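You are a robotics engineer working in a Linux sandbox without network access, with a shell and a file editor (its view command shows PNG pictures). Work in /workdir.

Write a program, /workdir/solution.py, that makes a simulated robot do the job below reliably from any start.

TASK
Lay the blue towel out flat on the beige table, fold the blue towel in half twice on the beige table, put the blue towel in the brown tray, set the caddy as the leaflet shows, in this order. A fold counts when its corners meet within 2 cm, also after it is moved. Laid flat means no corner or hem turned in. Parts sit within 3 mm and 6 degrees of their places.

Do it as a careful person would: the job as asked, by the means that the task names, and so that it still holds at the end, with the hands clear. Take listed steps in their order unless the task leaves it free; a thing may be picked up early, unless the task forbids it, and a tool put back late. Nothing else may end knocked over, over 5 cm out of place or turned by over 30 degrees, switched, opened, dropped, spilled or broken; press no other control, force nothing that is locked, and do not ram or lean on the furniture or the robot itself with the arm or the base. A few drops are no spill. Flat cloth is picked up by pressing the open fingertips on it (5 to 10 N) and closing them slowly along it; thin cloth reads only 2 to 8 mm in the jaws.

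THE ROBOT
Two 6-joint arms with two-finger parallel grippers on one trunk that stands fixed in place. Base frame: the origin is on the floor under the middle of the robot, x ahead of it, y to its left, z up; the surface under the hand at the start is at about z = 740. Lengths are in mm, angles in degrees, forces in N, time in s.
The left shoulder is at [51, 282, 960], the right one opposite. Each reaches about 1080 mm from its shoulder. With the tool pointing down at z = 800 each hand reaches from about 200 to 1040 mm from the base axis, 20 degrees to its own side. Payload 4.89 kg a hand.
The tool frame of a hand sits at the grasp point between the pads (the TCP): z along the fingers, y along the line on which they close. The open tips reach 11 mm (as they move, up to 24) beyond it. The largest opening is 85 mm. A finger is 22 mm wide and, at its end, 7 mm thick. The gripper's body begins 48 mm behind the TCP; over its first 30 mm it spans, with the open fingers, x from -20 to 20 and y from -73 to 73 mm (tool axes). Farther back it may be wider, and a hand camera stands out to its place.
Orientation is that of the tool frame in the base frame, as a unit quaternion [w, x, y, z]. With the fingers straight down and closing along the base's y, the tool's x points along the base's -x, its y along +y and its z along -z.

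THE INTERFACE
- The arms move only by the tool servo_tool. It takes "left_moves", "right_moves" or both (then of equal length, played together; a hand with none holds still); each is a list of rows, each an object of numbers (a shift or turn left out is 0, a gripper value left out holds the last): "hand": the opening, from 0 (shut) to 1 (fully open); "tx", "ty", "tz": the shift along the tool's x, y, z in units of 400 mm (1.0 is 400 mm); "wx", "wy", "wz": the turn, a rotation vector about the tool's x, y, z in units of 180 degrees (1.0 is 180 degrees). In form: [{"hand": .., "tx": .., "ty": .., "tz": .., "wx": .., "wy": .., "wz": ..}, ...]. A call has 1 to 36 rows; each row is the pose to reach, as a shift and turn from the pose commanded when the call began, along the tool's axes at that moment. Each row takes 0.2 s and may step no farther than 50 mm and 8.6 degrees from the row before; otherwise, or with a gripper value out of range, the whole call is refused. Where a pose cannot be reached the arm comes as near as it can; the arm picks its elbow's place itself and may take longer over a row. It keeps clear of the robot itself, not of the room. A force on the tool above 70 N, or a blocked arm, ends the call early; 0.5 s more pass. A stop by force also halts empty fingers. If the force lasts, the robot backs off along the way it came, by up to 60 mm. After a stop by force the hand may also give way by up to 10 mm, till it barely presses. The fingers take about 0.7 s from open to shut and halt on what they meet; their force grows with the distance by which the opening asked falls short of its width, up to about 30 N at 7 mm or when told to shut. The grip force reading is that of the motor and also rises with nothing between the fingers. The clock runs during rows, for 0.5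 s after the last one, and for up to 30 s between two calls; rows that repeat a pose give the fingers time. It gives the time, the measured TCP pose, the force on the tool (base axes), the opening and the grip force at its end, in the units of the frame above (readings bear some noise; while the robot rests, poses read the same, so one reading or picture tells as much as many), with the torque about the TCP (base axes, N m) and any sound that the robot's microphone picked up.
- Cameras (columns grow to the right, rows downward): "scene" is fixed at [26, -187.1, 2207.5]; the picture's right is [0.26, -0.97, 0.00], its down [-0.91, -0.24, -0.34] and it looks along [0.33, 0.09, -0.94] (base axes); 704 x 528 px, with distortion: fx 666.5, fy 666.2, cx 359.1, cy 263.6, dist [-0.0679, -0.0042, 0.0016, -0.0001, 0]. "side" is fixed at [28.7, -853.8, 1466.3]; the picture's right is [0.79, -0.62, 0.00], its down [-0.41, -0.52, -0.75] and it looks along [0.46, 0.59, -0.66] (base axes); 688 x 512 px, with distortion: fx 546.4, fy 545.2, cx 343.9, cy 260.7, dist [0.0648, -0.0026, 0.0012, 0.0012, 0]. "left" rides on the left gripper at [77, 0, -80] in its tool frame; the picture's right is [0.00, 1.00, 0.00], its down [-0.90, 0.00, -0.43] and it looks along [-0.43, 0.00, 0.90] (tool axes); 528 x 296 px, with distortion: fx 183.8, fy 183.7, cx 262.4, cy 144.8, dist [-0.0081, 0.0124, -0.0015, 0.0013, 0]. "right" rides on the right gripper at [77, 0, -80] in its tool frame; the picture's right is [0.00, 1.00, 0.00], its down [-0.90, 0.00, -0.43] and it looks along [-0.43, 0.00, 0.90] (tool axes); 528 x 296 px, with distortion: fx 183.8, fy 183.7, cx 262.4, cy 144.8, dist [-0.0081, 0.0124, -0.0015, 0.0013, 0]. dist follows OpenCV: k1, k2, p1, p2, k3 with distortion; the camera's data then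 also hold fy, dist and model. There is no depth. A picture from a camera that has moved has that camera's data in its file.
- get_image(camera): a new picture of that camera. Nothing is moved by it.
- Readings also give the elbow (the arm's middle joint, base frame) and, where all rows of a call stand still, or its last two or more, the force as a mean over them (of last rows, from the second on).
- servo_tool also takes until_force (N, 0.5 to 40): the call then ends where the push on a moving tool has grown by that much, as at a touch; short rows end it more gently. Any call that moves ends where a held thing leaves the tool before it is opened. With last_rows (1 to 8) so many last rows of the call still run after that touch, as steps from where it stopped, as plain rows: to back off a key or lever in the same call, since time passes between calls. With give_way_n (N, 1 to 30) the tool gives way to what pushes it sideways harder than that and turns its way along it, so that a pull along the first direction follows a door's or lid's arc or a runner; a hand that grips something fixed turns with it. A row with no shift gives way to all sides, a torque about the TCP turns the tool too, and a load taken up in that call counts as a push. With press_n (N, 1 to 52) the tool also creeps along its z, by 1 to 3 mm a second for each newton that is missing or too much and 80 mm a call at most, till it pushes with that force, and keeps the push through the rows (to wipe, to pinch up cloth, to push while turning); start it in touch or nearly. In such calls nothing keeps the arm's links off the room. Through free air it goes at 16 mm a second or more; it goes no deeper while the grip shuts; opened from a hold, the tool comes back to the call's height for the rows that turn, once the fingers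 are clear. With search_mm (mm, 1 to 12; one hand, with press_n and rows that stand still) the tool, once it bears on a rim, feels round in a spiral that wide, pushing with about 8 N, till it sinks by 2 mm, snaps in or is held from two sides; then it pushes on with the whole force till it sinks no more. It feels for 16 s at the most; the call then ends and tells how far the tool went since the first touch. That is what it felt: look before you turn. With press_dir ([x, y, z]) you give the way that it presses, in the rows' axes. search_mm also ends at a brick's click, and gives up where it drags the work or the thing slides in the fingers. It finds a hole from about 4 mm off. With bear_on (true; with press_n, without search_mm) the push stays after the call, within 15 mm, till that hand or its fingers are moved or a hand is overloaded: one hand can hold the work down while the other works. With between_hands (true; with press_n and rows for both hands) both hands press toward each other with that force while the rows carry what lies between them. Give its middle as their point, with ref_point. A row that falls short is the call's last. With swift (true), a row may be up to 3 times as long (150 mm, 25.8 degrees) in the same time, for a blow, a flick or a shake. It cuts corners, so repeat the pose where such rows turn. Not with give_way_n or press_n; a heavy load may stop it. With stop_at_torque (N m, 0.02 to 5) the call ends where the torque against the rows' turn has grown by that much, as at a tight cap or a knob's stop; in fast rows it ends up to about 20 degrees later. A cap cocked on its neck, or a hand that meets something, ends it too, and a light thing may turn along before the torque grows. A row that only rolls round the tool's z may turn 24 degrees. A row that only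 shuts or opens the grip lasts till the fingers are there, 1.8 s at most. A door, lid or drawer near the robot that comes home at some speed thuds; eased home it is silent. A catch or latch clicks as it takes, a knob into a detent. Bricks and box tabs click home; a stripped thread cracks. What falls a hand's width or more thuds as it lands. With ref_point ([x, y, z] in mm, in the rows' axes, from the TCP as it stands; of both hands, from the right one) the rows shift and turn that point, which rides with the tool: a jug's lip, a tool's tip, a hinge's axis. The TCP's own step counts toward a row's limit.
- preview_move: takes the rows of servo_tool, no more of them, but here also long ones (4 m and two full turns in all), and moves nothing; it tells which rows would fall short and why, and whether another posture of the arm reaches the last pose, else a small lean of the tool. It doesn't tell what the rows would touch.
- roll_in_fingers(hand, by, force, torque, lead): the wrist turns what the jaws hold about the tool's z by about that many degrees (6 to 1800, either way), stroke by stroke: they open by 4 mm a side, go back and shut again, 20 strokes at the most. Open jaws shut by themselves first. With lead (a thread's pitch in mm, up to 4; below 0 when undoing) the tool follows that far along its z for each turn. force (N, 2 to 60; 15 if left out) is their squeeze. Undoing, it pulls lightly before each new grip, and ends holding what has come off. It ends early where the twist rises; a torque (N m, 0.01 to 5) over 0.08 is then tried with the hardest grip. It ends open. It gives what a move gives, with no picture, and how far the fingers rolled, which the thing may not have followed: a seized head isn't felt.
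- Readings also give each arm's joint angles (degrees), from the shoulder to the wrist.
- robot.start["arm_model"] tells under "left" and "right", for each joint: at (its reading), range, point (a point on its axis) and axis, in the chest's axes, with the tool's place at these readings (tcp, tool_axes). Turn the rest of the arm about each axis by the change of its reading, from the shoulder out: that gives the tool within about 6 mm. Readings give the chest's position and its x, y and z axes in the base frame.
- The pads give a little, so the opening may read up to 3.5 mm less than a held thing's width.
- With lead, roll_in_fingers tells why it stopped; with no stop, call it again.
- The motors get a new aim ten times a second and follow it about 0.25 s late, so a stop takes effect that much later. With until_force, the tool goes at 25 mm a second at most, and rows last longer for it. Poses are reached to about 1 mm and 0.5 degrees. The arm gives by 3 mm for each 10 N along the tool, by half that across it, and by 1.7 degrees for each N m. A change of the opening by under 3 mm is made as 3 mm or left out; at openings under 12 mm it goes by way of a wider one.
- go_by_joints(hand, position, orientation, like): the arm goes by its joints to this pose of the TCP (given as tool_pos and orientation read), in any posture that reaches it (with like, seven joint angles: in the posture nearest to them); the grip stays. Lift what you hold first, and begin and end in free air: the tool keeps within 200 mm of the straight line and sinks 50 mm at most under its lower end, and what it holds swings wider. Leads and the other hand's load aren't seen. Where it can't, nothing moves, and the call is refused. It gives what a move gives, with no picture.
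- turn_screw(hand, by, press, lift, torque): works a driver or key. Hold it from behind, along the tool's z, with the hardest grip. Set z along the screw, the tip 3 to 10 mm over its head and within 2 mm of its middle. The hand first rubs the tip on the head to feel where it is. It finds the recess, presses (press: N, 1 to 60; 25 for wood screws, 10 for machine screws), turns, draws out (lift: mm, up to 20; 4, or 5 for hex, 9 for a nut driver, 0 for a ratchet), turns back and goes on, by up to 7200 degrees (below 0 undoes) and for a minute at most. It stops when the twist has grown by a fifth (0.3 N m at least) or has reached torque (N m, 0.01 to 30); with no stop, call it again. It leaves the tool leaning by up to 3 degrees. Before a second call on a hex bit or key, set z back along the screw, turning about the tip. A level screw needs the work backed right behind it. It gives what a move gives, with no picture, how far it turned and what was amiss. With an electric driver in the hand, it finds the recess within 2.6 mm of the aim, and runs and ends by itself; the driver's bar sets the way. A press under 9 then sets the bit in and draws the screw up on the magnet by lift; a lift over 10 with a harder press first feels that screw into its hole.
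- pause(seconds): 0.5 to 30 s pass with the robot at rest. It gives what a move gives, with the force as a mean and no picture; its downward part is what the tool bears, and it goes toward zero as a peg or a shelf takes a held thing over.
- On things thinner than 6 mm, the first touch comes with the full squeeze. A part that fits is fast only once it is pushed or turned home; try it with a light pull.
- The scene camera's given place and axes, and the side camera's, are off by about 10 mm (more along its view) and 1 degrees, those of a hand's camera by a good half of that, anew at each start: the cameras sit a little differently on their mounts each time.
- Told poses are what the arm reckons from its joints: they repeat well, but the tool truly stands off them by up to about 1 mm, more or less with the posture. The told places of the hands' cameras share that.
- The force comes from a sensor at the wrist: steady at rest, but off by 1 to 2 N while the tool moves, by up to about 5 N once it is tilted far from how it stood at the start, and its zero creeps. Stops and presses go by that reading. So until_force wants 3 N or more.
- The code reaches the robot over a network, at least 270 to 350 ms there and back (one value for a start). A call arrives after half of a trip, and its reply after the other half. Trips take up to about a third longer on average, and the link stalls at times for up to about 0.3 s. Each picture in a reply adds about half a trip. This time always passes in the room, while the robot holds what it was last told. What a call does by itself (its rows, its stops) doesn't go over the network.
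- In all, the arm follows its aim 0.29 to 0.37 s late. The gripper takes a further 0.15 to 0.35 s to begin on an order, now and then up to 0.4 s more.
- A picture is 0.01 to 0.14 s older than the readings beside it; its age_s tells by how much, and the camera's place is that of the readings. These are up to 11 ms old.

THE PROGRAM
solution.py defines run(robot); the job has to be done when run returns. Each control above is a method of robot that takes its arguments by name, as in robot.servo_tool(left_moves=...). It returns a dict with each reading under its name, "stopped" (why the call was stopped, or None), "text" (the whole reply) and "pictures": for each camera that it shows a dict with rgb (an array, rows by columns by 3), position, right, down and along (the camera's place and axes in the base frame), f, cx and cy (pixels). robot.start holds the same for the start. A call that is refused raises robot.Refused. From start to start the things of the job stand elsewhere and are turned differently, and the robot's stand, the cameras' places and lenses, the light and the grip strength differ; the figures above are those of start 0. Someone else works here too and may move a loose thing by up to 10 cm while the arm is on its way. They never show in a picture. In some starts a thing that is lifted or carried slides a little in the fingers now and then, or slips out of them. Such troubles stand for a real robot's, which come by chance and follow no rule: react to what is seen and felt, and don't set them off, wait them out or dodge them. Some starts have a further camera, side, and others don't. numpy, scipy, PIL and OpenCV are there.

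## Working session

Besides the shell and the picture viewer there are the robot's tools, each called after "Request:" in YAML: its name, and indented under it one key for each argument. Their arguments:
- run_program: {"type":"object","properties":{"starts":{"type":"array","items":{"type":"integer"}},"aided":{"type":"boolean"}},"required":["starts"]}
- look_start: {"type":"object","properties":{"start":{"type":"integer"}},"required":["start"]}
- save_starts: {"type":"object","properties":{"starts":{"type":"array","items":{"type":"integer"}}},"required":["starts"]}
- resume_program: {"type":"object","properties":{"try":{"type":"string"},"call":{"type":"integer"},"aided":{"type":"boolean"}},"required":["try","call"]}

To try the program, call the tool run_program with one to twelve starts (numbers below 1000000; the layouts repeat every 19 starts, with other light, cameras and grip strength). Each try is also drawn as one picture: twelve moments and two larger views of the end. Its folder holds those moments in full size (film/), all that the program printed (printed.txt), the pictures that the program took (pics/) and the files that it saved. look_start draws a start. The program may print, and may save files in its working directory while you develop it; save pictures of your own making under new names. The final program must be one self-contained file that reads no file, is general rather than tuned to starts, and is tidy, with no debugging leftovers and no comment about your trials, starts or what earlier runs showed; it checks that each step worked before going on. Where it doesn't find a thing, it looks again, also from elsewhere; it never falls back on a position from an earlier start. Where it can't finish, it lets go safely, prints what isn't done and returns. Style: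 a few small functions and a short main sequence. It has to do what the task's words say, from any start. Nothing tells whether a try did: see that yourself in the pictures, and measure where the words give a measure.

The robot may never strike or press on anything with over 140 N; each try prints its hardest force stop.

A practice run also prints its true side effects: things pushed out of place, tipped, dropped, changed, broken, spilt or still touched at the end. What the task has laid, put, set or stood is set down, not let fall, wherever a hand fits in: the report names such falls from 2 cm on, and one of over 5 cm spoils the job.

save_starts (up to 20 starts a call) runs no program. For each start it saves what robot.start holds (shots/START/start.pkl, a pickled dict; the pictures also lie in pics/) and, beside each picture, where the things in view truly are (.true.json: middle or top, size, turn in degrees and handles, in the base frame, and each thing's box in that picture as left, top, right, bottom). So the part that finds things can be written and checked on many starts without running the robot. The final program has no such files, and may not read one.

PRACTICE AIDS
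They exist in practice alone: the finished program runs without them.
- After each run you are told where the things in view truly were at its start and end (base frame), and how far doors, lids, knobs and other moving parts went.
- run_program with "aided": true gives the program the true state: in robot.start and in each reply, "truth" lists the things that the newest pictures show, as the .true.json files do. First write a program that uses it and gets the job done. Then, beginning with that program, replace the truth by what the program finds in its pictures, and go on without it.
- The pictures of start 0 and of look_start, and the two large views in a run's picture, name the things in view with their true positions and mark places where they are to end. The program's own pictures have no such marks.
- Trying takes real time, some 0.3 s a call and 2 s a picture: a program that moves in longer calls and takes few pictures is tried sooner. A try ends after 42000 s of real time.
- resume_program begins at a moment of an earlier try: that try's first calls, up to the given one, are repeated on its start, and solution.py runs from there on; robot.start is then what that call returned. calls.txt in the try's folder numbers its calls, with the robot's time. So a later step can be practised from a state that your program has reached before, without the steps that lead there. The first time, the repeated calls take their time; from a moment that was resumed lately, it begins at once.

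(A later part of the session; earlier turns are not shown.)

```bash
cd /workdir && ls && wc -l src/*.py exp/*.py && ls tries 2>/dev/null | tail -20
```

```text
__pycache__
depth.py
err9.pkl
err9b.pkl
exp
kin.py
lab.py
labc.py
lg.sh
mk.sh
mkall.sh
mkresume.py
moved.py
pics
runs
shots
show.py
shut.py
solution.py
src
start0
t.py
t1.py
tl.sh
tr.py
truth.pkl
v
  188 src/base.py
   38 src/calib.py
   38 src/calib_klt.py
   81 src/cloth.py
   52 src/dev.py
   84 src/fold.py
  215 src/parts.py
  141 src/room.py
  128 src/shapes.py
  217 src/towel.py
  104 src/view.py
   42 src/view_old.py
  102 exp/common.py
   39 exp/e1.py
   72 exp/e10.py
   34 exp/e2.py
   43 exp/e3.py
   33 exp/e4.py
   51 exp/e5.py
   32 exp/e6.py
   30 exp/e7.py
   11 exp/e8.py
   11 exp/e9.py
   14 exp/r.py
   13 exp/states.py
 1813 total
```

```bash
cd /workdir && cat src/base.py src/room.py
```

```text
import contextlib
import copy
import itertools
import math
from collections import namedtuple

import cv2
import numpy as np
from scipy import ndimage, optimize
from scipy.spatial.transform import Rotation

HANDS = ("left", "right")
SIDE = {"left": 1, "right": -1}
OTHER = {"left": "right", "right": "left"}
ARM_BASE = {"left": np.array([60.0, 420.0]), "right": np.array([60.0, -420.0])}
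UP = np.array([0.0, 0.0, 1.0])
TABLE_Z = 740.0
OPEN = 85.0
NEAREST = 285.0


class Trouble(Exception):
    """A step that could not be done."""


# ---------------------------------------------------------------- geometry

def size(v):
    return float(np.linalg.norm(v))


def unit(v):
    return np.asarray(v, float) / max(size(v), 1e-9)


def at(xy, z):
    return np.array([xy[0], xy[1], z], float)


def lifted(places, z):
    return np.concatenate([places, np.full_like(places[..., :1], z)], -1)


def heading(v):
    return math.degrees(math.atan2(v[1], v[0]))


def along(angle):
    return np.array([math.cos(math.radians(angle)), math.sin(math.radians(angle))])


def across(v):
    return np.array([-v[1], v[0]])


def wrap(angle, period=360.0):
    return (angle + period / 2) % period - period / 2


def rotation(degrees):
    return Rotation.from_rotvec(np.radians(degrees)).as_matrix()


def tool_axes(yaw, lean):
    """Fingers down, turned by yaw, then swung so that the tips lean along the level vector lean (degrees)."""
    return rotation([lean[1], -lean[0], 0]) @ rotation(UP * yaw) @ np.diag([-1.0, 1.0, -1.0])


def tip_reach(width):
    """How far the fingertips stand beyond the TCP at this opening."""
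    return 24.0 - 57.15 + math.sqrt(57.15 ** 2 - (width / 2 - 5.5) ** 2)


def bearing(hand, point):
    return heading(np.asarray(point[:2]) - ARM_BASE[hand])


def distance(hand, point):
    return size(np.asarray(point[:2]) - ARM_BASE[hand])


def lean_to_reach(hand, point):
    """The least lean with which the arm reaches this point: outward if it is far, inward if it is very near."""
    if distance(hand, point) < NEAREST:
        return along(bearing(hand, point)) * math.degrees((distance(hand, point) - NEAREST) / 242)
    for lean in range(0, 76, 3):
        cos, sin = along(lean)
        out = math.sqrt(max((distance(hand, point) - 242 * sin) ** 2 - 127 ** 2, 0)) - 100 * cos
        if math.hypot(out, point[2] + 242 * cos - 100 * sin - 960) < 795:
            break
    return along(bearing(hand, point)) * lean


# ---------------------------------------------------------------- motion

Pose = namedtuple("Pose", "pos yaw lean width", defaults=(None,) * 4)


class Rig:
    """The robot, moved by poses in the base frame. A pose's fields left as None keep their value."""

    def __init__(self, robot):
        self.robot = robot
        self.state = dict(robot.start)
        self.aim = {h: Pose(yaw=0.0, width=OPEN) for h in HANDS}
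        self.aim = {h: self.commanded(h) for h in HANDS}

    def position(self, hand):
        return np.array(self.state[hand + "_tool_pos"], float)

    def axes(self, hand):
        return Rotation.from_quat(np.roll(self.state[hand + "_orientation"], -1)).as_matrix()

    def width(self, hand):
        return self.state[hand + "_gripper_width"]

    def force(self, hand):
        return np.array(self.state[hand + "_contact_force"], float)

    def commanded(self, hand):
        """The pose that the motors aim at: the measured one, less what the arm gives under load."""
        axes, last = self.axes(hand), self.aim[hand]
        push = axes.T @ self.force(hand)
        give = axes @ (push * (0.15, 0.15, 0.3)) * (size(push) > 3)
        lean = unit(axes[:2, 2]) * math.degrees(math.atan2(size(axes[:2, 2]), -axes[2, 2]))
        yaw = heading(rotation([-lean[1], lean[0], 0]) @ -axes[:, 0])
        return Pose(self.position(hand) - give, last.yaw + wrap(yaw - last.yaw), lean, last.width)

    def legs(self, hand, poses):
        chain = [self.aim[hand]]
        for pose in poses:
            chain.append(Pose(*(old if new is None else np.array(new, float) for old, new in zip(chain[-1], pose))))
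        return list(zip(chain, chain[1:]))

    def rows(self, hand, steps):
        origin, axes = self.commanded(hand).pos, self.axes(hand)
        rows = []
        for step in steps:
            shift = axes.T @ (step.pos - origin) / 400
            spin = Rotation.from_matrix(axes.T @ tool_axes(step.yaw, step.lean)).as_rotvec() / math.pi
            values = [*shift, *spin, np.clip(step.width / OPEN, 0, 1)]
            rows.append(dict(zip(("tx", "ty", "tz", "wx", "wy", "wz", "hand"), map(float, values))))
        return rows

    def move(self, paths, speed=210.0, jaw_speed=500.0, hold=0, **options):
        """Take the hands through their lists of poses together. Returns why they fell short, or None."""
        legs = {h: self.legs(h, poses) for h, poses in paths.items()}
        counts = [max(row_count(a, b, speed, jaw_speed) for a, b in group) for group in zip(*legs.values())]
        steps = {h: [Pose(*(x + (y - x) * k / n for x, y in zip(a, b))) for (a, b), n in zip(legs[h], counts) for k in range(1, n + 1)]
                 for h in legs}
        for first in range(0, sum(counts) + hold, 36):
            part = {h: (s + s[-1:] * hold)[first:first + 36] for h, s in steps.items()}
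            self.state.update(self.robot.servo_tool(**{h + "_moves": self.rows(h, s) for h, s in part.items()}, **options))
            why = self.settle({h: s[-1] for h, s in part.items()}, "press_n" in options)
            if why:
                return why
        return None

    def settle(self, goals, pressed):
        """Note where the hands stand after a call, and tell why if that is not at their goals."""
        why = self.state["stopped"]
        for hand in HANDS:
            goal = self.aim[hand] = goals.get(hand, self.aim[hand])
            true = self.commanded(hand)
            short = size(true.pos - goal.pos) > 7 or size([true.yaw - goal.yaw, *(true.lean - goal.lean)]) > 3
            if short or hand in goals and (pressed or self.state["stopped"]):
                self.aim[hand] = true._replace(yaw=wrap(true.yaw))
            if short and hand in goals and not pressed:
                why = why or f"the {hand} arm fell short"
        return why

    def reach(self, paths, **options):
        """Move through free air, where falling short is a trouble."""
        why = self.move(paths, **options)
        if why:
            raise Trouble(why)

    def go(self, hand, pos=None, yaw=None, lean=None, width=None, **options):
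        return self.move({hand: [Pose(pos, yaw, lean, width)]}, **options)

    def picture(self, camera):
        self.state.update(self.robot.get_image(camera=camera))
        return self.state["pictures"][camera]


def row_count(a, b, speed, jaw_speed):
    swing = size([b.yaw - a.yaw, size(b.lean - a.lean)])
    return max(1, math.ceil(max(size(b.pos - a.pos) / speed, swing / 36, abs(b.width - a.width) / jaw_speed) / 0.2 - 1e-6))


# ---------------------------------------------------------------- the room

TRAVEL_Z = 900.0
TOWEL_WIDTH, TOWEL_LENGTH = 270.0, 455.0
PARTS = (MUG, JAR, LID, DISH, SOAP)


def stance(hand, place, z, yaw=None, width=None):
    return Pose(at(place, z), yaw, lean_to_reach(hand, at(place, z)), width)


def in_reach(hand, place, least=360, most=780):
    return ARM_BASE[hand] + along(bearing(hand, place)) * np.clip(distance(hand, place), least, most)


def table_corners(view):
    """The least and the greatest x and y of the table top in a view."""
    chart = Chart((700, 0), 1100, 5.0)
    top = ndimage.binary_opening(view.plan(view.masks["beige"], chart, TABLE_Z) > 0.5, iterations=4)
    labels = ndimage.label(ndimage.binary_dilation(top, iterations=10))[0]
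    if top.sum() < 4000:
        raise Trouble("the table is not in view")
    return np.percentile(chart.grid[top & (labels == np.bincount(labels[top]).argmax())], [0.3, 99.7], axis=0)


class Room:
    """The robot and what it has found out about the table."""

    def __init__(self, robot):
        self.rig = Rig(robot)
        self.mounts = {hand: np.zeros(6) for hand in HANDS}
        self.poses, self.feet = {}, dict.fromkeys((CADDY, TRAY, *PARTS), TABLE_Z)
        self.table = self.zone = None

    def look(self, hand):
        return View(self.rig.picture(hand), self.rig.width(hand)).mounted(self.mounts[hand])

    def travel(self, hand, place, z, yaw=None, width=None):
        """Take an empty hand over the things on the table to a new place."""
        here = self.rig.aim[hand].pos
        path = [Pose(at(here, TRAVEL_Z))] * int(here[2] < TRAVEL_Z - 10)
        path += [stance(hand, place, max(z, TRAVEL_Z), yaw, width)] + [stance(hand, place, z)] * int(z < TRAVEL_Z)
        self.rig.reach({hand: path}, hold=1)

    def look_from(self, hand, place, z, yaw=0.0):
        self.travel(hand, place, z, yaw, OPEN)
        return self.look(hand)

    def nearer_hand(self, *places):
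        return min(HANDS, key=lambda hand: max(distance(hand, place) for place in places))

    def post(self, hand):
        """Where a hand overlooks its own side of the table."""
        return in_reach(hand, (self.table[0, 0] + 170, self.table[:, 1].mean() + SIDE[hand] * 380))

    def stand_by(self, hand):
        """Take a hand out of the other one's way."""
        place = in_reach(hand, (430, self.table[:, 1].mean() + SIDE[hand] * 530), 330)
        if size(self.rig.aim[hand].pos - at(place, 1050)) > 20:
            self.travel(hand, place, 1050, 0.0)

    def overviews(self, hand):
        """Views of this hand's side of the table, from one place after another."""
        for shift, yaw in (((0, 0), 0), ((60, 210), 0), ((-40, -150), -30), ((100, -260), 0), ((40, 60), 30)):
            yield self.look_from(hand, in_reach(hand, self.post(hand) + np.multiply(shift, (1, SIDE[hand]))), 1100, yaw * SIDE[hand])

    def search(self, hand, shape):
        """Look for a thing all over the table."""
        views = []
        for view in self.overviews(hand):
            views.append(view)
            least = 0.85 if shape in PARTS and len(views) < 4 else 0.55
            pose = spot(views, shape, self.poses.get(shape, at(self.post(hand), 0)), 700, self.feet[shape], least)
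            if pose is not None:
                return pose
        raise Trouble(f"the {shape.name} is not to be found")

    def locate(self, hand, shape, yaw, z=TRAVEL_Z):
        """Find a thing's exact pose from above it, and search for it if it is no longer there."""
        for _ in range(4):
            old = self.poses[shape]
            pose = spot([self.look_from(hand, old, z, yaw)], shape, old, 160, self.feet[shape])
            self.poses[shape] = self.search(hand, shape) if pose is None else pose
            if pose is not None and size(pose[:2] - old[:2]) < 25:
                return pose
        raise Trouble(f"the {shape.name} is not clearly seen")

    def calibrate(self, hand, shape, z):
        """Find a thing and, by looking at it from all round, how the hand's camera sits."""
        for _ in range(3):
            pose = self.poses[shape] = self.search(hand, shape)
            views = [self.look(hand)]
            for yaw, rise, lean in ((-70, 0, 0), (-25, 110, 18), (20, 0, 0), (75, 50, 0)):
                place = pose[:2] + along(yaw) * (20 - 5 * lean)
                self.rig.move({hand: [Pose(at(place, z + rise), yaw, lean_to_reach(hand, at(place, z + rise)) + along(yaw) * lean)]}, hold=1)
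                views.append(self.look(hand))
            error = mount_error(views, shape, pose)
            if error is not None:
                self.mounts[hand] = error
                return [view.mounted(error) for view in views]
        raise Trouble(f"the {hand} camera's views of the {shape.name} disagree")


def footprint(room, shape):
    return posed(shape.points, room.poses[shape], 0)[:, :2]


def gap_to(room, shape, place):
    """How far a place is from a thing; below 0 within it."""
    return -cv2.pointPolygonTest(cv2.convexHull(footprint(room, shape).astype(np.float32)), tuple(map(float, place)), True)


def survey(room):
    """Find the table and everything on it, and choose where the towel is to lie."""
    room.table = table_corners(View(room.rig.picture("scene")))
    room.rig.move({hand: [Pose(at(room.rig.aim[hand].pos, 1100)), stance(hand, room.post(hand), 1100)] for hand in HANDS})
    views = room.calibrate("right", TRAY, 990)
    room.poses[TRAY] = spot(views, TRAY, room.poses[TRAY], 50, least=0)
    room.stand_by("right")
    views = room.calibrate("left", CADDY, 910)
    room.poses[CADDY] = facing_the_mug(views[3], spot(views, CADDY, room.poses[CADDY], 50, least=0))
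    views += itertools.islice(room.overviews("left"), 3)
    for shape in PARTS:
        pose = spot(views, shape, at(room.post("left"), 0), 600)
        room.poses[shape] = room.search("left", shape) if pose is None else pose
    edge = table_corners(room.look_from("left", in_reach("left", room.post("left") - (110, 60)), 1100))
    room.table[0, 0], room.table[1, 1] = edge[0, 0], edge[1, 1]
    room.zone = towel_zone(room)


def nearest_x(y, half):
    """How near to the robot both hands get, fingers down, this far to either side of y."""
    return max(ARM_BASE[h][0] + math.sqrt(max(NEAREST ** 2 - (y + SIDE[h] * half - ARM_BASE[h][1]) ** 2, 0)) for h in HANDS)


def towel_zone(room):
    """The middle of the flat towel: between tray and caddy, and as near the robot as the arms can work."""
    y = (footprint(room, TRAY)[:, 1].max() + footprint(room, CADDY)[:, 1].min()) / 2 + 8
    return np.array([max(room.table[0, 0] + 45, nearest_x(y, 200) - 30) + TOWEL_WIDTH / 2, y])
```

```bash
cd /workdir && cat src/cloth.py src/towel.py
```

```text
# ---------------------------------------------------------------- seeing the towel

# A pointed place of the towel's outline: where it is, which way the cloth lies, and the share of cloth around it.
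Tip = namedtuple("Tip", "place inward share")


class Cloth:
    """The towel on the table, as one view shows it."""

    def __init__(self, room, view, z=TABLE_Z + 4):
        self.view, self.z, self.chart = view, z, Chart(room.zone, 620, 2.0)
        on_table = np.all((self.chart.grid > room.table[0] - 60) & (self.chart.grid < room.table[1] - 10), -1)
        labels = ndimage.label((view.plan(view.masks["blue"], self.chart, z) > 0.5) & on_table)[0]
        if np.count_nonzero(labels) < 300:
            raise Trouble("the towel is not in view")
        self.mask = ndimage.binary_fill_holes(labels == np.bincount(labels[labels > 0]).argmax())
        self.points, self.outline = self.chart.grid[self.mask], self.chart.outline(self.mask)
        self.margin = ndimage.distance_transform_edt(view.plan(view.clear, self.chart, z) > 0.99) * self.chart.step
        self.whole = self.margin[self.mask].min() > 5
        self.middle = (self.points.min(0) + self.points.max(0)) / 2
        self.spread = len(self.points) * self.chart.step ** 2 / (TOWEL_WIDTH * TOWEL_LENGTH)

    def tips(self, bluntest=0.38):
        disc = cv2.getStructuringElement(cv2.MORPH_ELLIPSE, (27, 27))
        shares = self.chart.read(cv2.filter2D(self.mask.astype(float), -1, disc / disc.sum()), self.outline)
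        shares += np.arange(len(shares)) * 1e-9
        pointed = (shares == ndimage.minimum_filter1d(shares, 41, mode="wrap")) & (shares < bluntest)
        pointed &= self.chart.read(self.margin, self.outline) > 20
        return [Tip(place, unit(self.points[np.linalg.norm(self.points - place, axis=1) < 50].mean(0) - place), share)
                for place, share in zip(self.outline[pointed], shares[pointed])]

    def tip_near(self, place, within):
        tips = [tip for tip in self.tips(0.41) if size(tip.place - place) < within]
        if not tips:
            raise Trouble("the towel shows no corner where one should be")
        return min(tips, key=lambda tip: size(tip.place - place))

    def box(self):
        """The corners of the least rectangle round the towel (near and far, each right and left) and its sides."""
        box = cv2.minAreaRect(self.outline.astype(np.float32))
        corners = cv2.boxPoints(box)
        right, left = (pair[pair[:, 0].argsort()] for pair in corners[corners[:, 1].argsort()].reshape(2, 2, 2))
        return np.stack([right, left], 1), np.sort(box[1]) + self.chart.step

    def corners(self):
        """The towel's own corners, in the order of its box's."""
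        return np.array([[self.tip_near(corner, 32).place for corner in pair] for pair in self.box()[0]])

    def edge_share(self, a, b):
        """How much of the way between two places shows a hem, as outline or as a dark line."""
        light = np.log(cv2.GaussianBlur(self.view.rgb[..., 2].astype(np.float32), (0, 0), 0.7) + 2)
        dark = self.view.plan(ndimage.grey_closing(light, 7) - light, self.chart, self.z)
        rim = ndimage.binary_dilation(self.mask, iterations=2) & ~ndimage.binary_erosion(self.mask, iterations=2)
        line = np.maximum(ndimage.maximum_filter(np.clip(dark / 0.15, 0, 1), 3) * self.mask, rim)
        s, offsets = np.linspace(0.05, 0.95, 60)[:, None, None], np.arange(-40, 41, 2.0)[:, None]
        total = np.zeros(len(offsets))
        for row in self.chart.read(line, a + (b - a) * s + across(unit(b - a)) * offsets):
            total = ndimage.maximum_filter1d(total, 3) + row
        return total.max() / len(s)


def see_towel(room, place, z, thickness=4):
    """Look at the whole towel from above, with the other hand out of the way."""
    hand = room.nearer_hand(place)
    room.stand_by(OTHER[hand])
    for height in (z, z + 80, 1200, 1250):
        cloth = Cloth(room, room.look_from(hand, place, height), TABLE_Z + thickness)
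        if cloth.whole:
            break
        place = cloth.middle
    return cloth


def lies_flat(cloth):
    """Whether the towel shows its full size, with all four corners and no hem turned in."""
    box, sides = cloth.box()
    gaps = [min((size(tip.place - corner) for tip in cloth.tips(0.40)), default=np.inf) for corner in box.reshape(4, 2)]
    print("FLAT?", sides, "%.3f" % cloth.spread, np.round(gaps), [round(t.share, 2) for t in cloth.tips(0.42)])
    return cloth.spread > 0.97 and max(gaps) < 30


# ---------------------------------------------------------------- handling the towel

# How far inside the cloth's edge the inner finger stands, for lifting and for folding, and the outer one outside it.
LIFT_DEPTH, FOLD_DEPTH, OVERREACH = 42.0, 35.0, 15.0
LAY_Z = TABLE_Z + 34
LAYER, MAX_TILT = 3.3, 24.0


def has_cloth(rig, hand):
    return rig.aim[hand].width < 1 and rig.width(hand) > 1.5


def haul(rig, paths, speed=150, **options):
    """Move hands that hold the towel through their lists of (position, yaw)."""
    poses = {hand: [stance(hand, pos, pos[2], yaw) for pos, yaw in path] for hand, path in paths.items()}
    why = rig.move(poses, speed=speed, **options)
    if not all(has_cloth(rig, hand) for hand in paths):
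        raise Trouble("the towel slipped out of the fingers")
    if why and "until_force" not in options:
        raise Trouble(why)


def clearance(room, place):
    """How far a place is from the tray's wall, from the other things and from the table's front edge."""
    return min(abs(gap_to(room, TRAY, place) + 4) - 4, place[0] - room.table[0, 0] + 10,
               *(gap_to(room, shape, place) for shape in (CADDY, *PARTS)))


def can_pinch(room, hand, place, inward):
    """Whether the fingers get down on both sides of this place of the towel's edge."""
    fingers = place + np.outer(np.linspace(-OVERREACH - 4, LIFT_DEPTH + 4, 4), inward)
    return min(clearance(room, finger) for finger in fingers) > 13 and NEAREST - 30 < distance(hand, fingers.mean(0)) < 940


def pinch_yaw(inward, turn=0.0):
    """The yaw with which the jaws close along a direction, and which allows a later turn."""
    return min(wrap(heading(inward) + np.array([90, -90])), key=lambda yaw: max(abs(yaw), abs(yaw + turn)))


def astride(hand, spot_on_cloth, inward, width, thickness):
    """The pose with the inner fingertip on a spot of the cloth, and the outer one on the table beside it."""
    lean = lean_to_reach(hand, at(spot_on_cloth, LAY_Z)) + inward * min(math.degrees(thickness / (width + 7)), MAX_TILT)
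    to_tip = rotation([lean[1], -lean[0], 0]) @ at(inward * width / 2, -tip_reach(width))
    return Pose(at(spot_on_cloth, TABLE_Z + thickness) - to_tip, None, lean, width)


def grasp_cloth(rig, hand, edge, inward, depth, layers=1):
    """Press the open fingertips down astride the cloth's edge, and draw the outer one up to the inner one."""
    first, *rest = (astride(hand, edge + inward * depth, inward, width, layers * LAYER)
                    for width in np.linspace(depth + OVERREACH, 6 + 6 * layers, 4))
    rig.reach({hand: [first._replace(pos=at(first.pos, 850)), Pose(first.pos + UP * 25)]})
    rig.go(hand, first.pos - UP * 12, speed=50, until_force=4)
    say(rig, "touch %.1f" % (rig.position(hand)[2] - first.pos[2]), [hand])
    rest = [pose._replace(pos=pose.pos + rig.aim[hand].pos - first.pos) for pose in rest]
    rig.move({hand: [*rest, Pose(width=0)]}, speed=22, press_n=7)
    rig.go(hand, rig.position(hand) + UP * 12, speed=60)
    say(rig, "shut", [hand])
    if has_cloth(rig, hand) and rig.state[hand + "_grasp_force"] < 12:
        rig.move({hand: [Pose(width=3.3), Pose(width=0)]})
        say(rig, "again", [hand])
    peek(rig, "shut", hand)
    return has_cloth(rig, hand)


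def pinch(room, hand, corner, inward, turn=0.0, shift=np.zeros(2), depth=LIFT_DEPTH, layers=1):
    """Look closely at a corner of the towel, and pinch the edge there or this far from it."""
    if not can_pinch(room, hand, corner + shift, inward):
        raise Trouble("there is no room for the fingers at the towel's edge")
    for _ in range(3):
        view = room.look_from(hand, corner + shift / 2, TRAVEL_Z, pinch_yaw(inward, turn))
        edge = Cloth(room, view, TABLE_Z + layers * LAYER).tip_near(corner, 35).place + shift
        if grasp_cloth(room.rig, hand, edge, inward, depth, layers):
            return
        let_go(room.rig, {hand: -inward / 2})
    raise Trouble("the fingers catch no cloth")


def let_go(rig, strokes):
    """Open the hands and stroke what they held outward, so that it falls flat."""
    rig.move({hand: [Pose(width=max(30, rig.width(hand) + 22))] for hand in strokes}, hold=1)
    rig.move({hand: [stance(hand, rig.aim[hand].pos[:2] + way * 40, rig.aim[hand].pos[2] + rise) for rise in (12, 90)]
              for hand, way in strokes.items()}, speed=120)


def draw(room, hand, way):
    """Hoist the towel in one hand, and draw it along the table toward that hand's side through a list of (y, z)."""
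    here = room.rig.aim[hand].pos
    lane = [(at(in_reach(hand, room.zone + (-45, SIDE[hand] * y), 300, 960), z), 0) for y, z in way]
    haul(room.rig, {hand: [(at(here, max(here[2], 900)), None), *lane]}, speed=180)


def lay_down(room, hand):
    """Lay the towel that hangs from one hand lengthwise on the table."""
    room.stand_by(OTHER[hand])
    draw(room, hand, ((-100, 1200), (-230, 1280), (-215, 1170), (0, 1075), (140, 950), (205, LAY_Z + 35)))
    let_go(room.rig, {hand: np.zeros(2)})


def put_down(room):
    """After a mishap: bring what the hands still hold back to the table, and take them away."""
    rig = room.rig
    for hand in sorted(HANDS, key=lambda hand: rig.aim[hand].pos[2]):
        if has_cloth(rig, hand) and rig.aim[hand].pos[2] > 850 and not has_cloth(rig, OTHER[hand]):
            with contextlib.suppress(Trouble):
                lay_down(room, hand)
        rig.go(hand, width=50, hold=2)
    for hand in HANDS:
        with contextlib.suppress(Trouble):
            room.stand_by(hand)


def abreast(middle, span, way, yaws):
    """Paths for both hands, a span apart to either side of a middle, through a list of (x shift, z)."""
    return {hand: [(at(middle + (x, SIDE[hand] * span / 2), z), yaws[hand]) for x, z in way] for hand in HANDS}


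def stretch(room, yaws):
    """Raise the towel between both hands and draw it taut. Returns the hands' span."""
    rig = room.rig
    haul(rig, {hand: [(at(rig.aim[hand].pos, max(rig.aim[hand].pos[2], 850)), None)] for hand in HANDS})
    haul(rig, abreast(room.zone, 350, [(0, 1060)], yaws))
    haul(rig, abreast(room.zone, 560, [(0, 1060)], yaws), until_force=3)
    say(rig, "taut %.0f" % size(rig.position("left") - rig.position("right")))
    peek(rig, "taut")
    return size(rig.position("left") - rig.position("right"))


def lay_out(room, yaws, way=1):
    """Lay the towel down from both hands: flat if they hold a long hem, else doubled, with its corners showing."""
    span = stretch(room, yaws)
    if -70 < span - TOWEL_LENGTH < -15:
        path = [(way * x, z) for x, z in ((-170, 1055), (-130, 975), (70, 800), (110, LAY_Z))]
        haul(room.rig, abreast(room.zone, span - 14, path, yaws))
        let_go(room.rig, {hand: unit((way, SIDE[hand] * 0.8)) for hand in HANDS})
    else:
        middle, span = room.zone + (0, 32), min(span - 40, 415)
        near = max(-110, nearest_x(middle[1], span / 2) - middle[0])
        haul(room.rig, abreast(middle, span, [(130, 1040), (100, 950), (near + 25, 810), (near, LAY_Z + 5)], yaws))
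        let_go(room.rig, {hand: along(SIDE[hand] * 90) for hand in HANDS})


def take_any_tip(room, hand, cloth):
    """Pinch the towel at a sharp tip far from the hand's side, or else where it is broadest."""
    tips = [tip for tip in cloth.tips() if can_pinch(room, hand, tip.place, tip.inward)]
    if tips:
        tip = min(tips, key=lambda tip: tip.share + SIDE[hand] * tip.place[1] / 2000)
        print("TIP", tip, len(tips))
        return pinch(room, hand, tip.place, tip.inward)
    depth = ndimage.distance_transform_edt(cloth.mask)[cloth.mask] * cloth.chart.step
    _, place = max(zip(depth[::20], cloth.points[::20]), key=lambda pair: min(pair[0], clearance(room, pair[1]) - 30))
    room.travel(hand, place, TRAVEL_Z, 0)
    if not grasp_cloth(room.rig, hand, place - (0, 14), along(90), LIFT_DEPTH):
        raise Trouble("the fingers catch no cloth")


def lay_from_tip(room, cloth):
    """Trail the towel from one hand and take its hindmost corner with the other. Returns whether both laid it down."""
    holder = room.nearer_hand(room.zone)
    taker, side = OTHER[holder], SIDE[holder]
    take_any_tip(room, holder, cloth)
    draw(room, holder, ((-190, 1150), (-230, 1310), (-215, 1275), (255, 1085)))
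    peek(room.rig, "trailed")
    trailed = Cloth(room, room.look_from(taker, room.zone + (-45, -side * 100), 950))
    tip = min(trailed.tips(), key=lambda tip: side * tip.place[1], default=None)
    print("TRAILING", tip, tip and size(tip.place - room.rig.position(holder)[:2]))
    if tip is None or size(tip.place - room.rig.position(holder)[:2]) < 210:
        lay_down(room, holder)
        return False
    pinch(room, taker, tip.place, tip.inward)
    lay_out(room, dict.fromkeys(HANDS, 0))
    return True


def long_hem(room, cloth):
    """The two corners, right and left, of a long hem that lies on top; None if there is none to take."""
    hems = []
    for right, left in itertools.combinations(sorted(cloth.tips(), key=lambda tip: tip.place[1]), 2):
        hem = left.place - right.place
        if -65 < size(hem) - TOWEL_LENGTH < 25 and abs(heading(hem) - 90) < 60:
            free = can_pinch(room, "right", right.place, right.inward) and can_pinch(room, "left", left.place, left.inward)
            shown = cloth.edge_share(right.place, left.place)
            print("HEM", right, left, round(size(hem)), round(shown, 2), free)
            if free and shown > 0.6:
                merit = shown - abs(size(hem) - TOWEL_LENGTH) / 300 - right.share - left.share
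                hems.append((merit, {"right": right, "left": left}))
    return max(hems, key=lambda hem: hem[0], default=(0, None))[1]


def lay_from_hem(room, cloth, hem):
    """Lift the towel by the corners of a long hem, and draw it out flat behind them."""
    edge = hem["left"].place - hem["right"].place
    turn = 90 - heading(edge)
    for hand in HANDS:
        pinch(room, hand, hem[hand].place, hem[hand].inward, turn)
    way = np.sign((cloth.points.mean(0) - hem["left"].place) @ across(edge))
    lay_out(room, {hand: room.rig.aim[hand].yaw + turn for hand in HANDS}, way)


def lay_flat(room):
    """Spread the towel till it is seen to lie flat and free. Returns its corners."""
    doubled = False
    for _ in range(ATTEMPTS):
        try:
            cloth = see_towel(room, room.zone, 1120)
            if lies_flat(cloth) and min(clearance(room, corner) for corner in cloth.corners().reshape(4, 2)) > 3:
                return cloth.corners()
            hem, doubled = long_hem(room, cloth) if doubled or cloth.spread > 0.75 else None, False
            if hem:
                lay_from_hem(room, cloth, hem)
            else:
                doubled = lay_from_tip(room, cloth)
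        except Trouble:
            put_down(room)
    raise Trouble("the towel could not be laid flat")
ATTEMPTS = 7
```

```bash
cd /workdir && cat src/fold.py exp/e10.py exp/r.py src/dev.py mkall.sh tl.sh lg.sh
```

```text
# ---------------------------------------------------------------- folding the towel

# The way of a hem over the towel: shares of its length and of its height.
SWING = ((0.08, 0.4), (0.25, 0.85), (0.5, 1), (0.75, 0.75), (0.92, 0.3), (1, 0))


def fold(room, grips, peak, rise, tilt=0):
    """Lay corners on others. Each hand's grip is a corner, the one it is to meet, and where to pinch from it."""
    rig, paths, ways = room.rig, {}, {}
    for hand, (corner, goal, shift) in grips.items():
        ways[hand] = unit(goal - corner)
        pinch(room, hand, corner, ways[hand], 0, shift, FOLD_DEPTH, tilt)
        start, end = rig.aim[hand].pos, goal + shift - ways[hand] * (FOLD_DEPTH - 2)
        taut = -unit(shift) * 6 * (len(grips) - 1)
        paths[hand] = [(at(start[:2] + (end - start[:2]) * run + taut, start[2] + rise * run + peak * up), None) for run, up in SWING]
    haul(rig, paths, speed=120, hold=1)
    peek(rig, "over", hand)
    let_go(rig, {hand: way / 2 for hand, way in ways.items()})


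def is_oblong(cloth, width, length):
    """Whether the folded towel has the outline that it has when its corners meet."""
    sides = cloth.box()[1]
    fill = cloth.spread * TOWEL_WIDTH * TOWEL_LENGTH / sides.prod()
    print("OBLONG?", sides, "%.3f" % fill, "want", width, length)
    return np.all(np.abs(sides - (width, length)) < 30) and fill > 0.8


def fold_lengthwise(room, corners):
    """Lay the far hem on the near one with both hands. Returns the strip's corners."""
    near, far = corners
    inward = unit(far[1] - far[0]) * 28
    fold(room, {"left": (far[1], near[1], -inward), "right": (far[0], near[0], inward)}, 65, 8)
    strip = see_towel(room, (3 * near + far).mean(0) / 4, 1030, 7)
    if not is_oblong(strip, TOWEL_WIDTH / 2, TOWEL_LENGTH):
        raise Trouble("the first fold is askew")
    return strip.corners()


def fold_across(room, corners):
    """Lay the strip's left end on its right end. Returns the packet's corners."""
    near, far = corners
    fold(room, {room.nearer_hand(*near): (near[1], near[0], unit(far[1] - near[1]) * 55)}, 120, 14, 5)
    packet = see_towel(room, (3 * corners[:, 0] + corners[:, 1]).mean(0) / 4, 960, 12)
    if not is_oblong(packet, TOWEL_WIDTH / 2, TOWEL_LENGTH / 2):
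        raise Trouble("the second fold is askew")
    return packet.corners()


def put_in_tray(room, corners):
    """Lift the packet by its open end, and lay it lengthwise in the tray."""
    rig, (near, far) = room.rig, corners
    hand, inward = room.nearer_hand(near[0], room.poses[TRAY]), unit(near[1] - near[0])
    tray = room.locate(hand, TRAY, 0, 1020)
    way = along(wrap(tray[2], 180))
    turn = wrap(heading(-way) - heading(inward))
    pinch(room, hand, near[0], inward, turn, unit(far[0] - near[0]) * 58, FOLD_DEPTH, 10)
    here, yaw = rig.aim[hand].pos, rig.aim[hand].yaw + turn
    haul(rig, {hand: [(here + at(inward * run, up), None) for run, up in ((15, 60), (80, 170), (150, 245))]})
    haul(rig, {hand: [(at(tray[:2] - way * 135, 1030), yaw)]}, hold=2)
    peek(rig, "hung", hand)
    peek(rig, "hung")
    haul(rig, {hand: [(at(tray[:2] + way * run, z), None) for run, z in ((-128, 965), (-85, 935), (45, 830), (75, LAY_Z + 18))]}, speed=100)
    peek(rig, "laid", hand)
    let_go(rig, {hand: way / 2})
    packet = see_towel(room, tray[:2], 980, 17)
    room.poses[TRAY] = fit(packet.view, TRAY, tray, TABLE_Z)[:3]
    print("IN TRAY", room.poses[TRAY], max(gap_to(room, TRAY, place) for place in packet.outline))
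    if not is_oblong(packet, TOWEL_WIDTH / 2, TOWEL_LENGTH / 2) or max(gap_to(room, TRAY, place) for place in packet.outline) > -7:
        raise Trouble("the towel doesn't lie neatly in the tray")


def stow_towel(room):
    """Lay the towel flat, fold it twice and put it in the tray; if a step goes wrong, begin again."""
    for _ in range(ROUNDS):
        corners = lay_flat(room)
        try:
            return put_in_tray(room, fold_across(room, fold_lengthwise(room, corners)))
        except Trouble:
            put_down(room)
    raise Trouble("the towel could not be folded and put in the tray")
ROUNDS = 1


def fold(room, grips, peak, rise, layers, depth, short, taut):
    rig, paths, ways = room.rig, {}, {}
    for hand, (corner, goal, shift) in grips.items():
        ways[hand] = unit(goal - corner)
        pinch(room, hand, corner, ways[hand], 0, shift, depth, layers)
        start, end = rig.aim[hand].pos, goal + shift - ways[hand] * short
        paths[hand] = [(at(start[:2] + (end - start[:2]) * run - unit(shift) * taut * up, start[2] + rise * run + peak * up), None) for run, up in SWING]
    haul(rig, paths, speed=120, hold=1)
    peek(rig, "over", hand)
    let_go(rig, {hand: way / 2 for hand, way in ways.items()})


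def f1(room, corners, short=41, taut=5):
    near, far = corners
    inward = unit(far[1] - far[0]) * 28
    fold(room, {"left": (far[1], near[1], -inward), "right": (far[0], near[0], inward)}, 65, 8, 1, 35, short, taut)
    strip = see_towel(room, (3 * near + far).mean(0) / 4, 1030, 7)
    is_oblong(strip, TOWEL_WIDTH / 2, TOWEL_LENGTH)
    return strip.corners()


def f2(room, corners, shift=25, depth=40, short=36):
    near, far = corners
    hand = room.nearer_hand(*near)
    room.stand_by(OTHER[hand])
    fold(room, {hand: (near[1], near[0], unit(far[1] - near[1]) * shift)}, 120, 14, 2, depth, short, 0)
    packet = see_towel(room, (3 * corners[:, 0] + corners[:, 1]).mean(0) / 4, 960, 12)
    is_oblong(packet, TOWEL_WIDTH / 2, TOWEL_LENGTH / 2)
    return packet.corners()


def flat_pinch(room, hand, place, yaw, width, press=7):
    rig = room.rig
    room.travel(hand, place, 900, yaw, width)
    low = TABLE_Z + 13 + tip_reach(width)
    rig.go(hand, at(place, low + 22))
    rig.go(hand, at(place, low - 12), speed=50, until_force=4)
    say(rig, "touch", [hand])
    rig.move({hand: [Pose(width=24), Pose(width=0)]}, jaw_speed=40, press_n=press)
    rig.go(hand, rig.position(hand) + UP * 12, speed=60)
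    say(rig, "shut", [hand])
    peek(rig, "shut", hand)


def tray_in(room, corners, variant, depth=60, shift=55):
    rig, (near, far) = room.rig, corners
    hand, inward = room.nearer_hand(near[0], room.poses[TRAY]), unit(near[1] - near[0])
    room.stand_by(OTHER[hand])
    tray = room.poses[TRAY]
    way = along(wrap(tray[2], 180))
    turn = wrap(heading(-way) - heading(inward))
    edge = near[0] + unit(far[0] - near[0]) * shift
    if variant == 1:
        pinch(room, hand, near[0], inward, turn, edge - near[0], depth, 4)
    elif variant == 2:
        flat_pinch(room, hand, edge + inward * depth, pinch_yaw(inward, turn), 70)
    else:
        flat_pinch(room, hand, edge + inward * depth, pinch_yaw(across(inward), turn), 85)
    here, yaw = rig.aim[hand].pos, rig.aim[hand].yaw + turn
    haul(rig, {hand: [(here + at(inward * run, up), None) for run, up in ((10, 60), (60, 150), (120, 220))]})
    haul(rig, {hand: [(at(tray[:2] - way * 120, 1010), yaw)]}, hold=2)
    peek(rig, "hung", hand)
    peek(rig, "hung")
    haul(rig, {hand: [(at(tray[:2] + way * run, z), None) for run, z in ((-115, 945), (-80, 915), (25, 830), (113 - depth, LAY_Z + 18))]}, speed=100)
    peek(rig, "laid", hand)
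    rig.go(hand, width=70, jaw_speed=100, hold=1)
    peek(rig, "opened", hand)
    rig.move({hand: [Pose(rig.aim[hand].pos + at(way * 12, rise)) for rise in (10, 90)]}, speed=100)
    packet = see_towel(room, tray[:2], 980, 17)
    is_oblong(packet, TOWEL_WIDTH / 2, TOWEL_LENGTH / 2)


def run(robot):
    room, t = restore(robot)
    try:
        corners = see_towel(room, room.zone, 1120).corners()
        if t == 373.6:
            tray_in(room, f2(room, f1(room, corners), 25, 40, 36), 1)
        if t == 240.4:
            tray_in(room, f2(room, f1(room, corners), 25, 50, 46), 2, 50)
        if t == 304.8:
            tray_in(room, f2(room, f1(room, corners), 45, 45, 41), 3, 55, 65)
    except Trouble:
        pass


import pickle, sys, time as _time
sys.stdout = open("log.txt", "w", buffering=1)
np.set_printoptions(precision=1, suppress=True)
TRUE = {"mug": "tooth mug", "bud jar": "bud jar", "jar lid": "jar lid", "soap dish": "guest soap dish", "soap": "pink guest soap", "caddy": "basin caddy", "tray": "towel tray"}
_n = [0]
def truth(rig, name="blue towel"):
    t = rig.state.get("truth")
    if isinstance(t, dict):
        t = t.get("things", t)
    for a in t or []:
        if a["name"] == name:
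            return {k: v for k, v in a.items() if k in ("centre", "yaw", "tilt", "foot_top_z", "own_corners", "lies_open")}
def say(rig, tag, hands=HANDS):
    print(tag, "t=%.1f" % rig.state["time"], "stop:", rig.state["stopped"] and rig.state["stopped"][:60], *["| %s %s F %s w %.1f g %.1f" % (h[0], rig.state[h + "_tool_pos"], rig.state[h + "_contact_force"], rig.width(h), rig.state[h + "_grasp_force"]) for h in hands])
_look = Room.look
def _l(self, hand):
    view = _look(self, hand)
    _n[0] += 1
    f = sys._getframe(1)
    while f.f_code.co_name in ("look_from", "overviews", "<listcomp>", "<genexpr>"):
        f = f.f_back
    tag = f.f_code.co_name.replace("_", "")
    st = {k: v for k, v in self.rig.state.items() if k not in ("pictures", "arm_model")}
    pickle.dump({"pics": {hand: self.rig.state["pictures"][hand]}, "state": st, "mount": self.mounts[hand], "zone": self.zone, "table": self.table,
                 "poses": {s.name: (p, self.feet[s]) for s, p in self.poses.items()}}, open("s%03d_%s.pkl" % (_n[0], tag), "wb"))
    print("LOOK", _n[0], tag, hand, "t=%.1f" % st["time"], *([corners_now(self.rig)] if tag in ("seetowel", "layfromtip") else []))
    return view
Room.look = _l
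_settle = Rig.settle
def _s(self, goals, pressed):
    why = _settle(self, goals, pressed)
    if why and "force on the tool changed" not in why:
        print("WHY t=%.1f" % self.state["time"], why, {h: (g.pos.round(), round(float(g.yaw)), g.lean.round(), self.position(h), self.state[h + "_joint angles"]) for h, g in goals.items()})
    return why
Rig.settle = _s
_init = Trouble.__init__
def _t(self, *a):
    print("TROUBLE", *a)
    _init(self, *a)
Trouble.__init__ = _t
def corners_now(rig):
    t = truth(rig)
    return t and (" ".join("(%d,%d,%d)" % tuple(c) for c in t.get("own_corners", [])), t.get("lies_open"))
def peek(rig, tag, cam=None):
    cam = cam or ("side" if "side" in rig.robot.start["pictures"] else "scene")
    pic = rig.picture(cam)
    _n[0] += 1
    st = {k: v for k, v in rig.state.items() if k not in ("pictures", "arm_model")}
    pickle.dump({"pics": {cam: pic}, "state": st}, open("s%03d_%s.pkl" % (_n[0], tag), "wb"))
    print("PEEK", _n[0], tag, cam, "t=%.1f" % st["time"], corners_now(rig))
#!/bin/bash
cd /workdir && ./mk.sh src/base.py src/view.py src/shapes.py src/room.py src/parts.py src/cloth.py src/towel.py $(ls src/fold.py 2>/dev/null) src/dev.py "$@"
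#!/bin/bash
./lg.sh "$1" "${2:-seetowel|FLAT|HEM|TIP|TRAIL|^shut|^again|^taut|WHY|TROUBLE|OBLONG|IN TRAY|nogrip|taut (side|scene)}" 300 | sed -E 's/np.float64//g; s/array//g; s/Tip\(place=//g; s/inward=//g; s/share=//g; s/ +/ /g; s/\(\[/[/g; s/\]\)/]/g; s/(\.[0-9][0-9])[0-9]+/\1/g; s/ F \[[^]]*\]//g' | cut -c1-${3:-170}
#!/bin/bash
# lg.sh RUNGLOB REGEX
for d in /workdir/runs/$1; do echo "== ${d##*/}"; grep -E "$2" $d/log.txt | sed -E 's/stop: stopped in row[^|]*/S /; s/stop: None//; s/\.0([],])/\1/g' | cut -c1-${3:-170}; done
```

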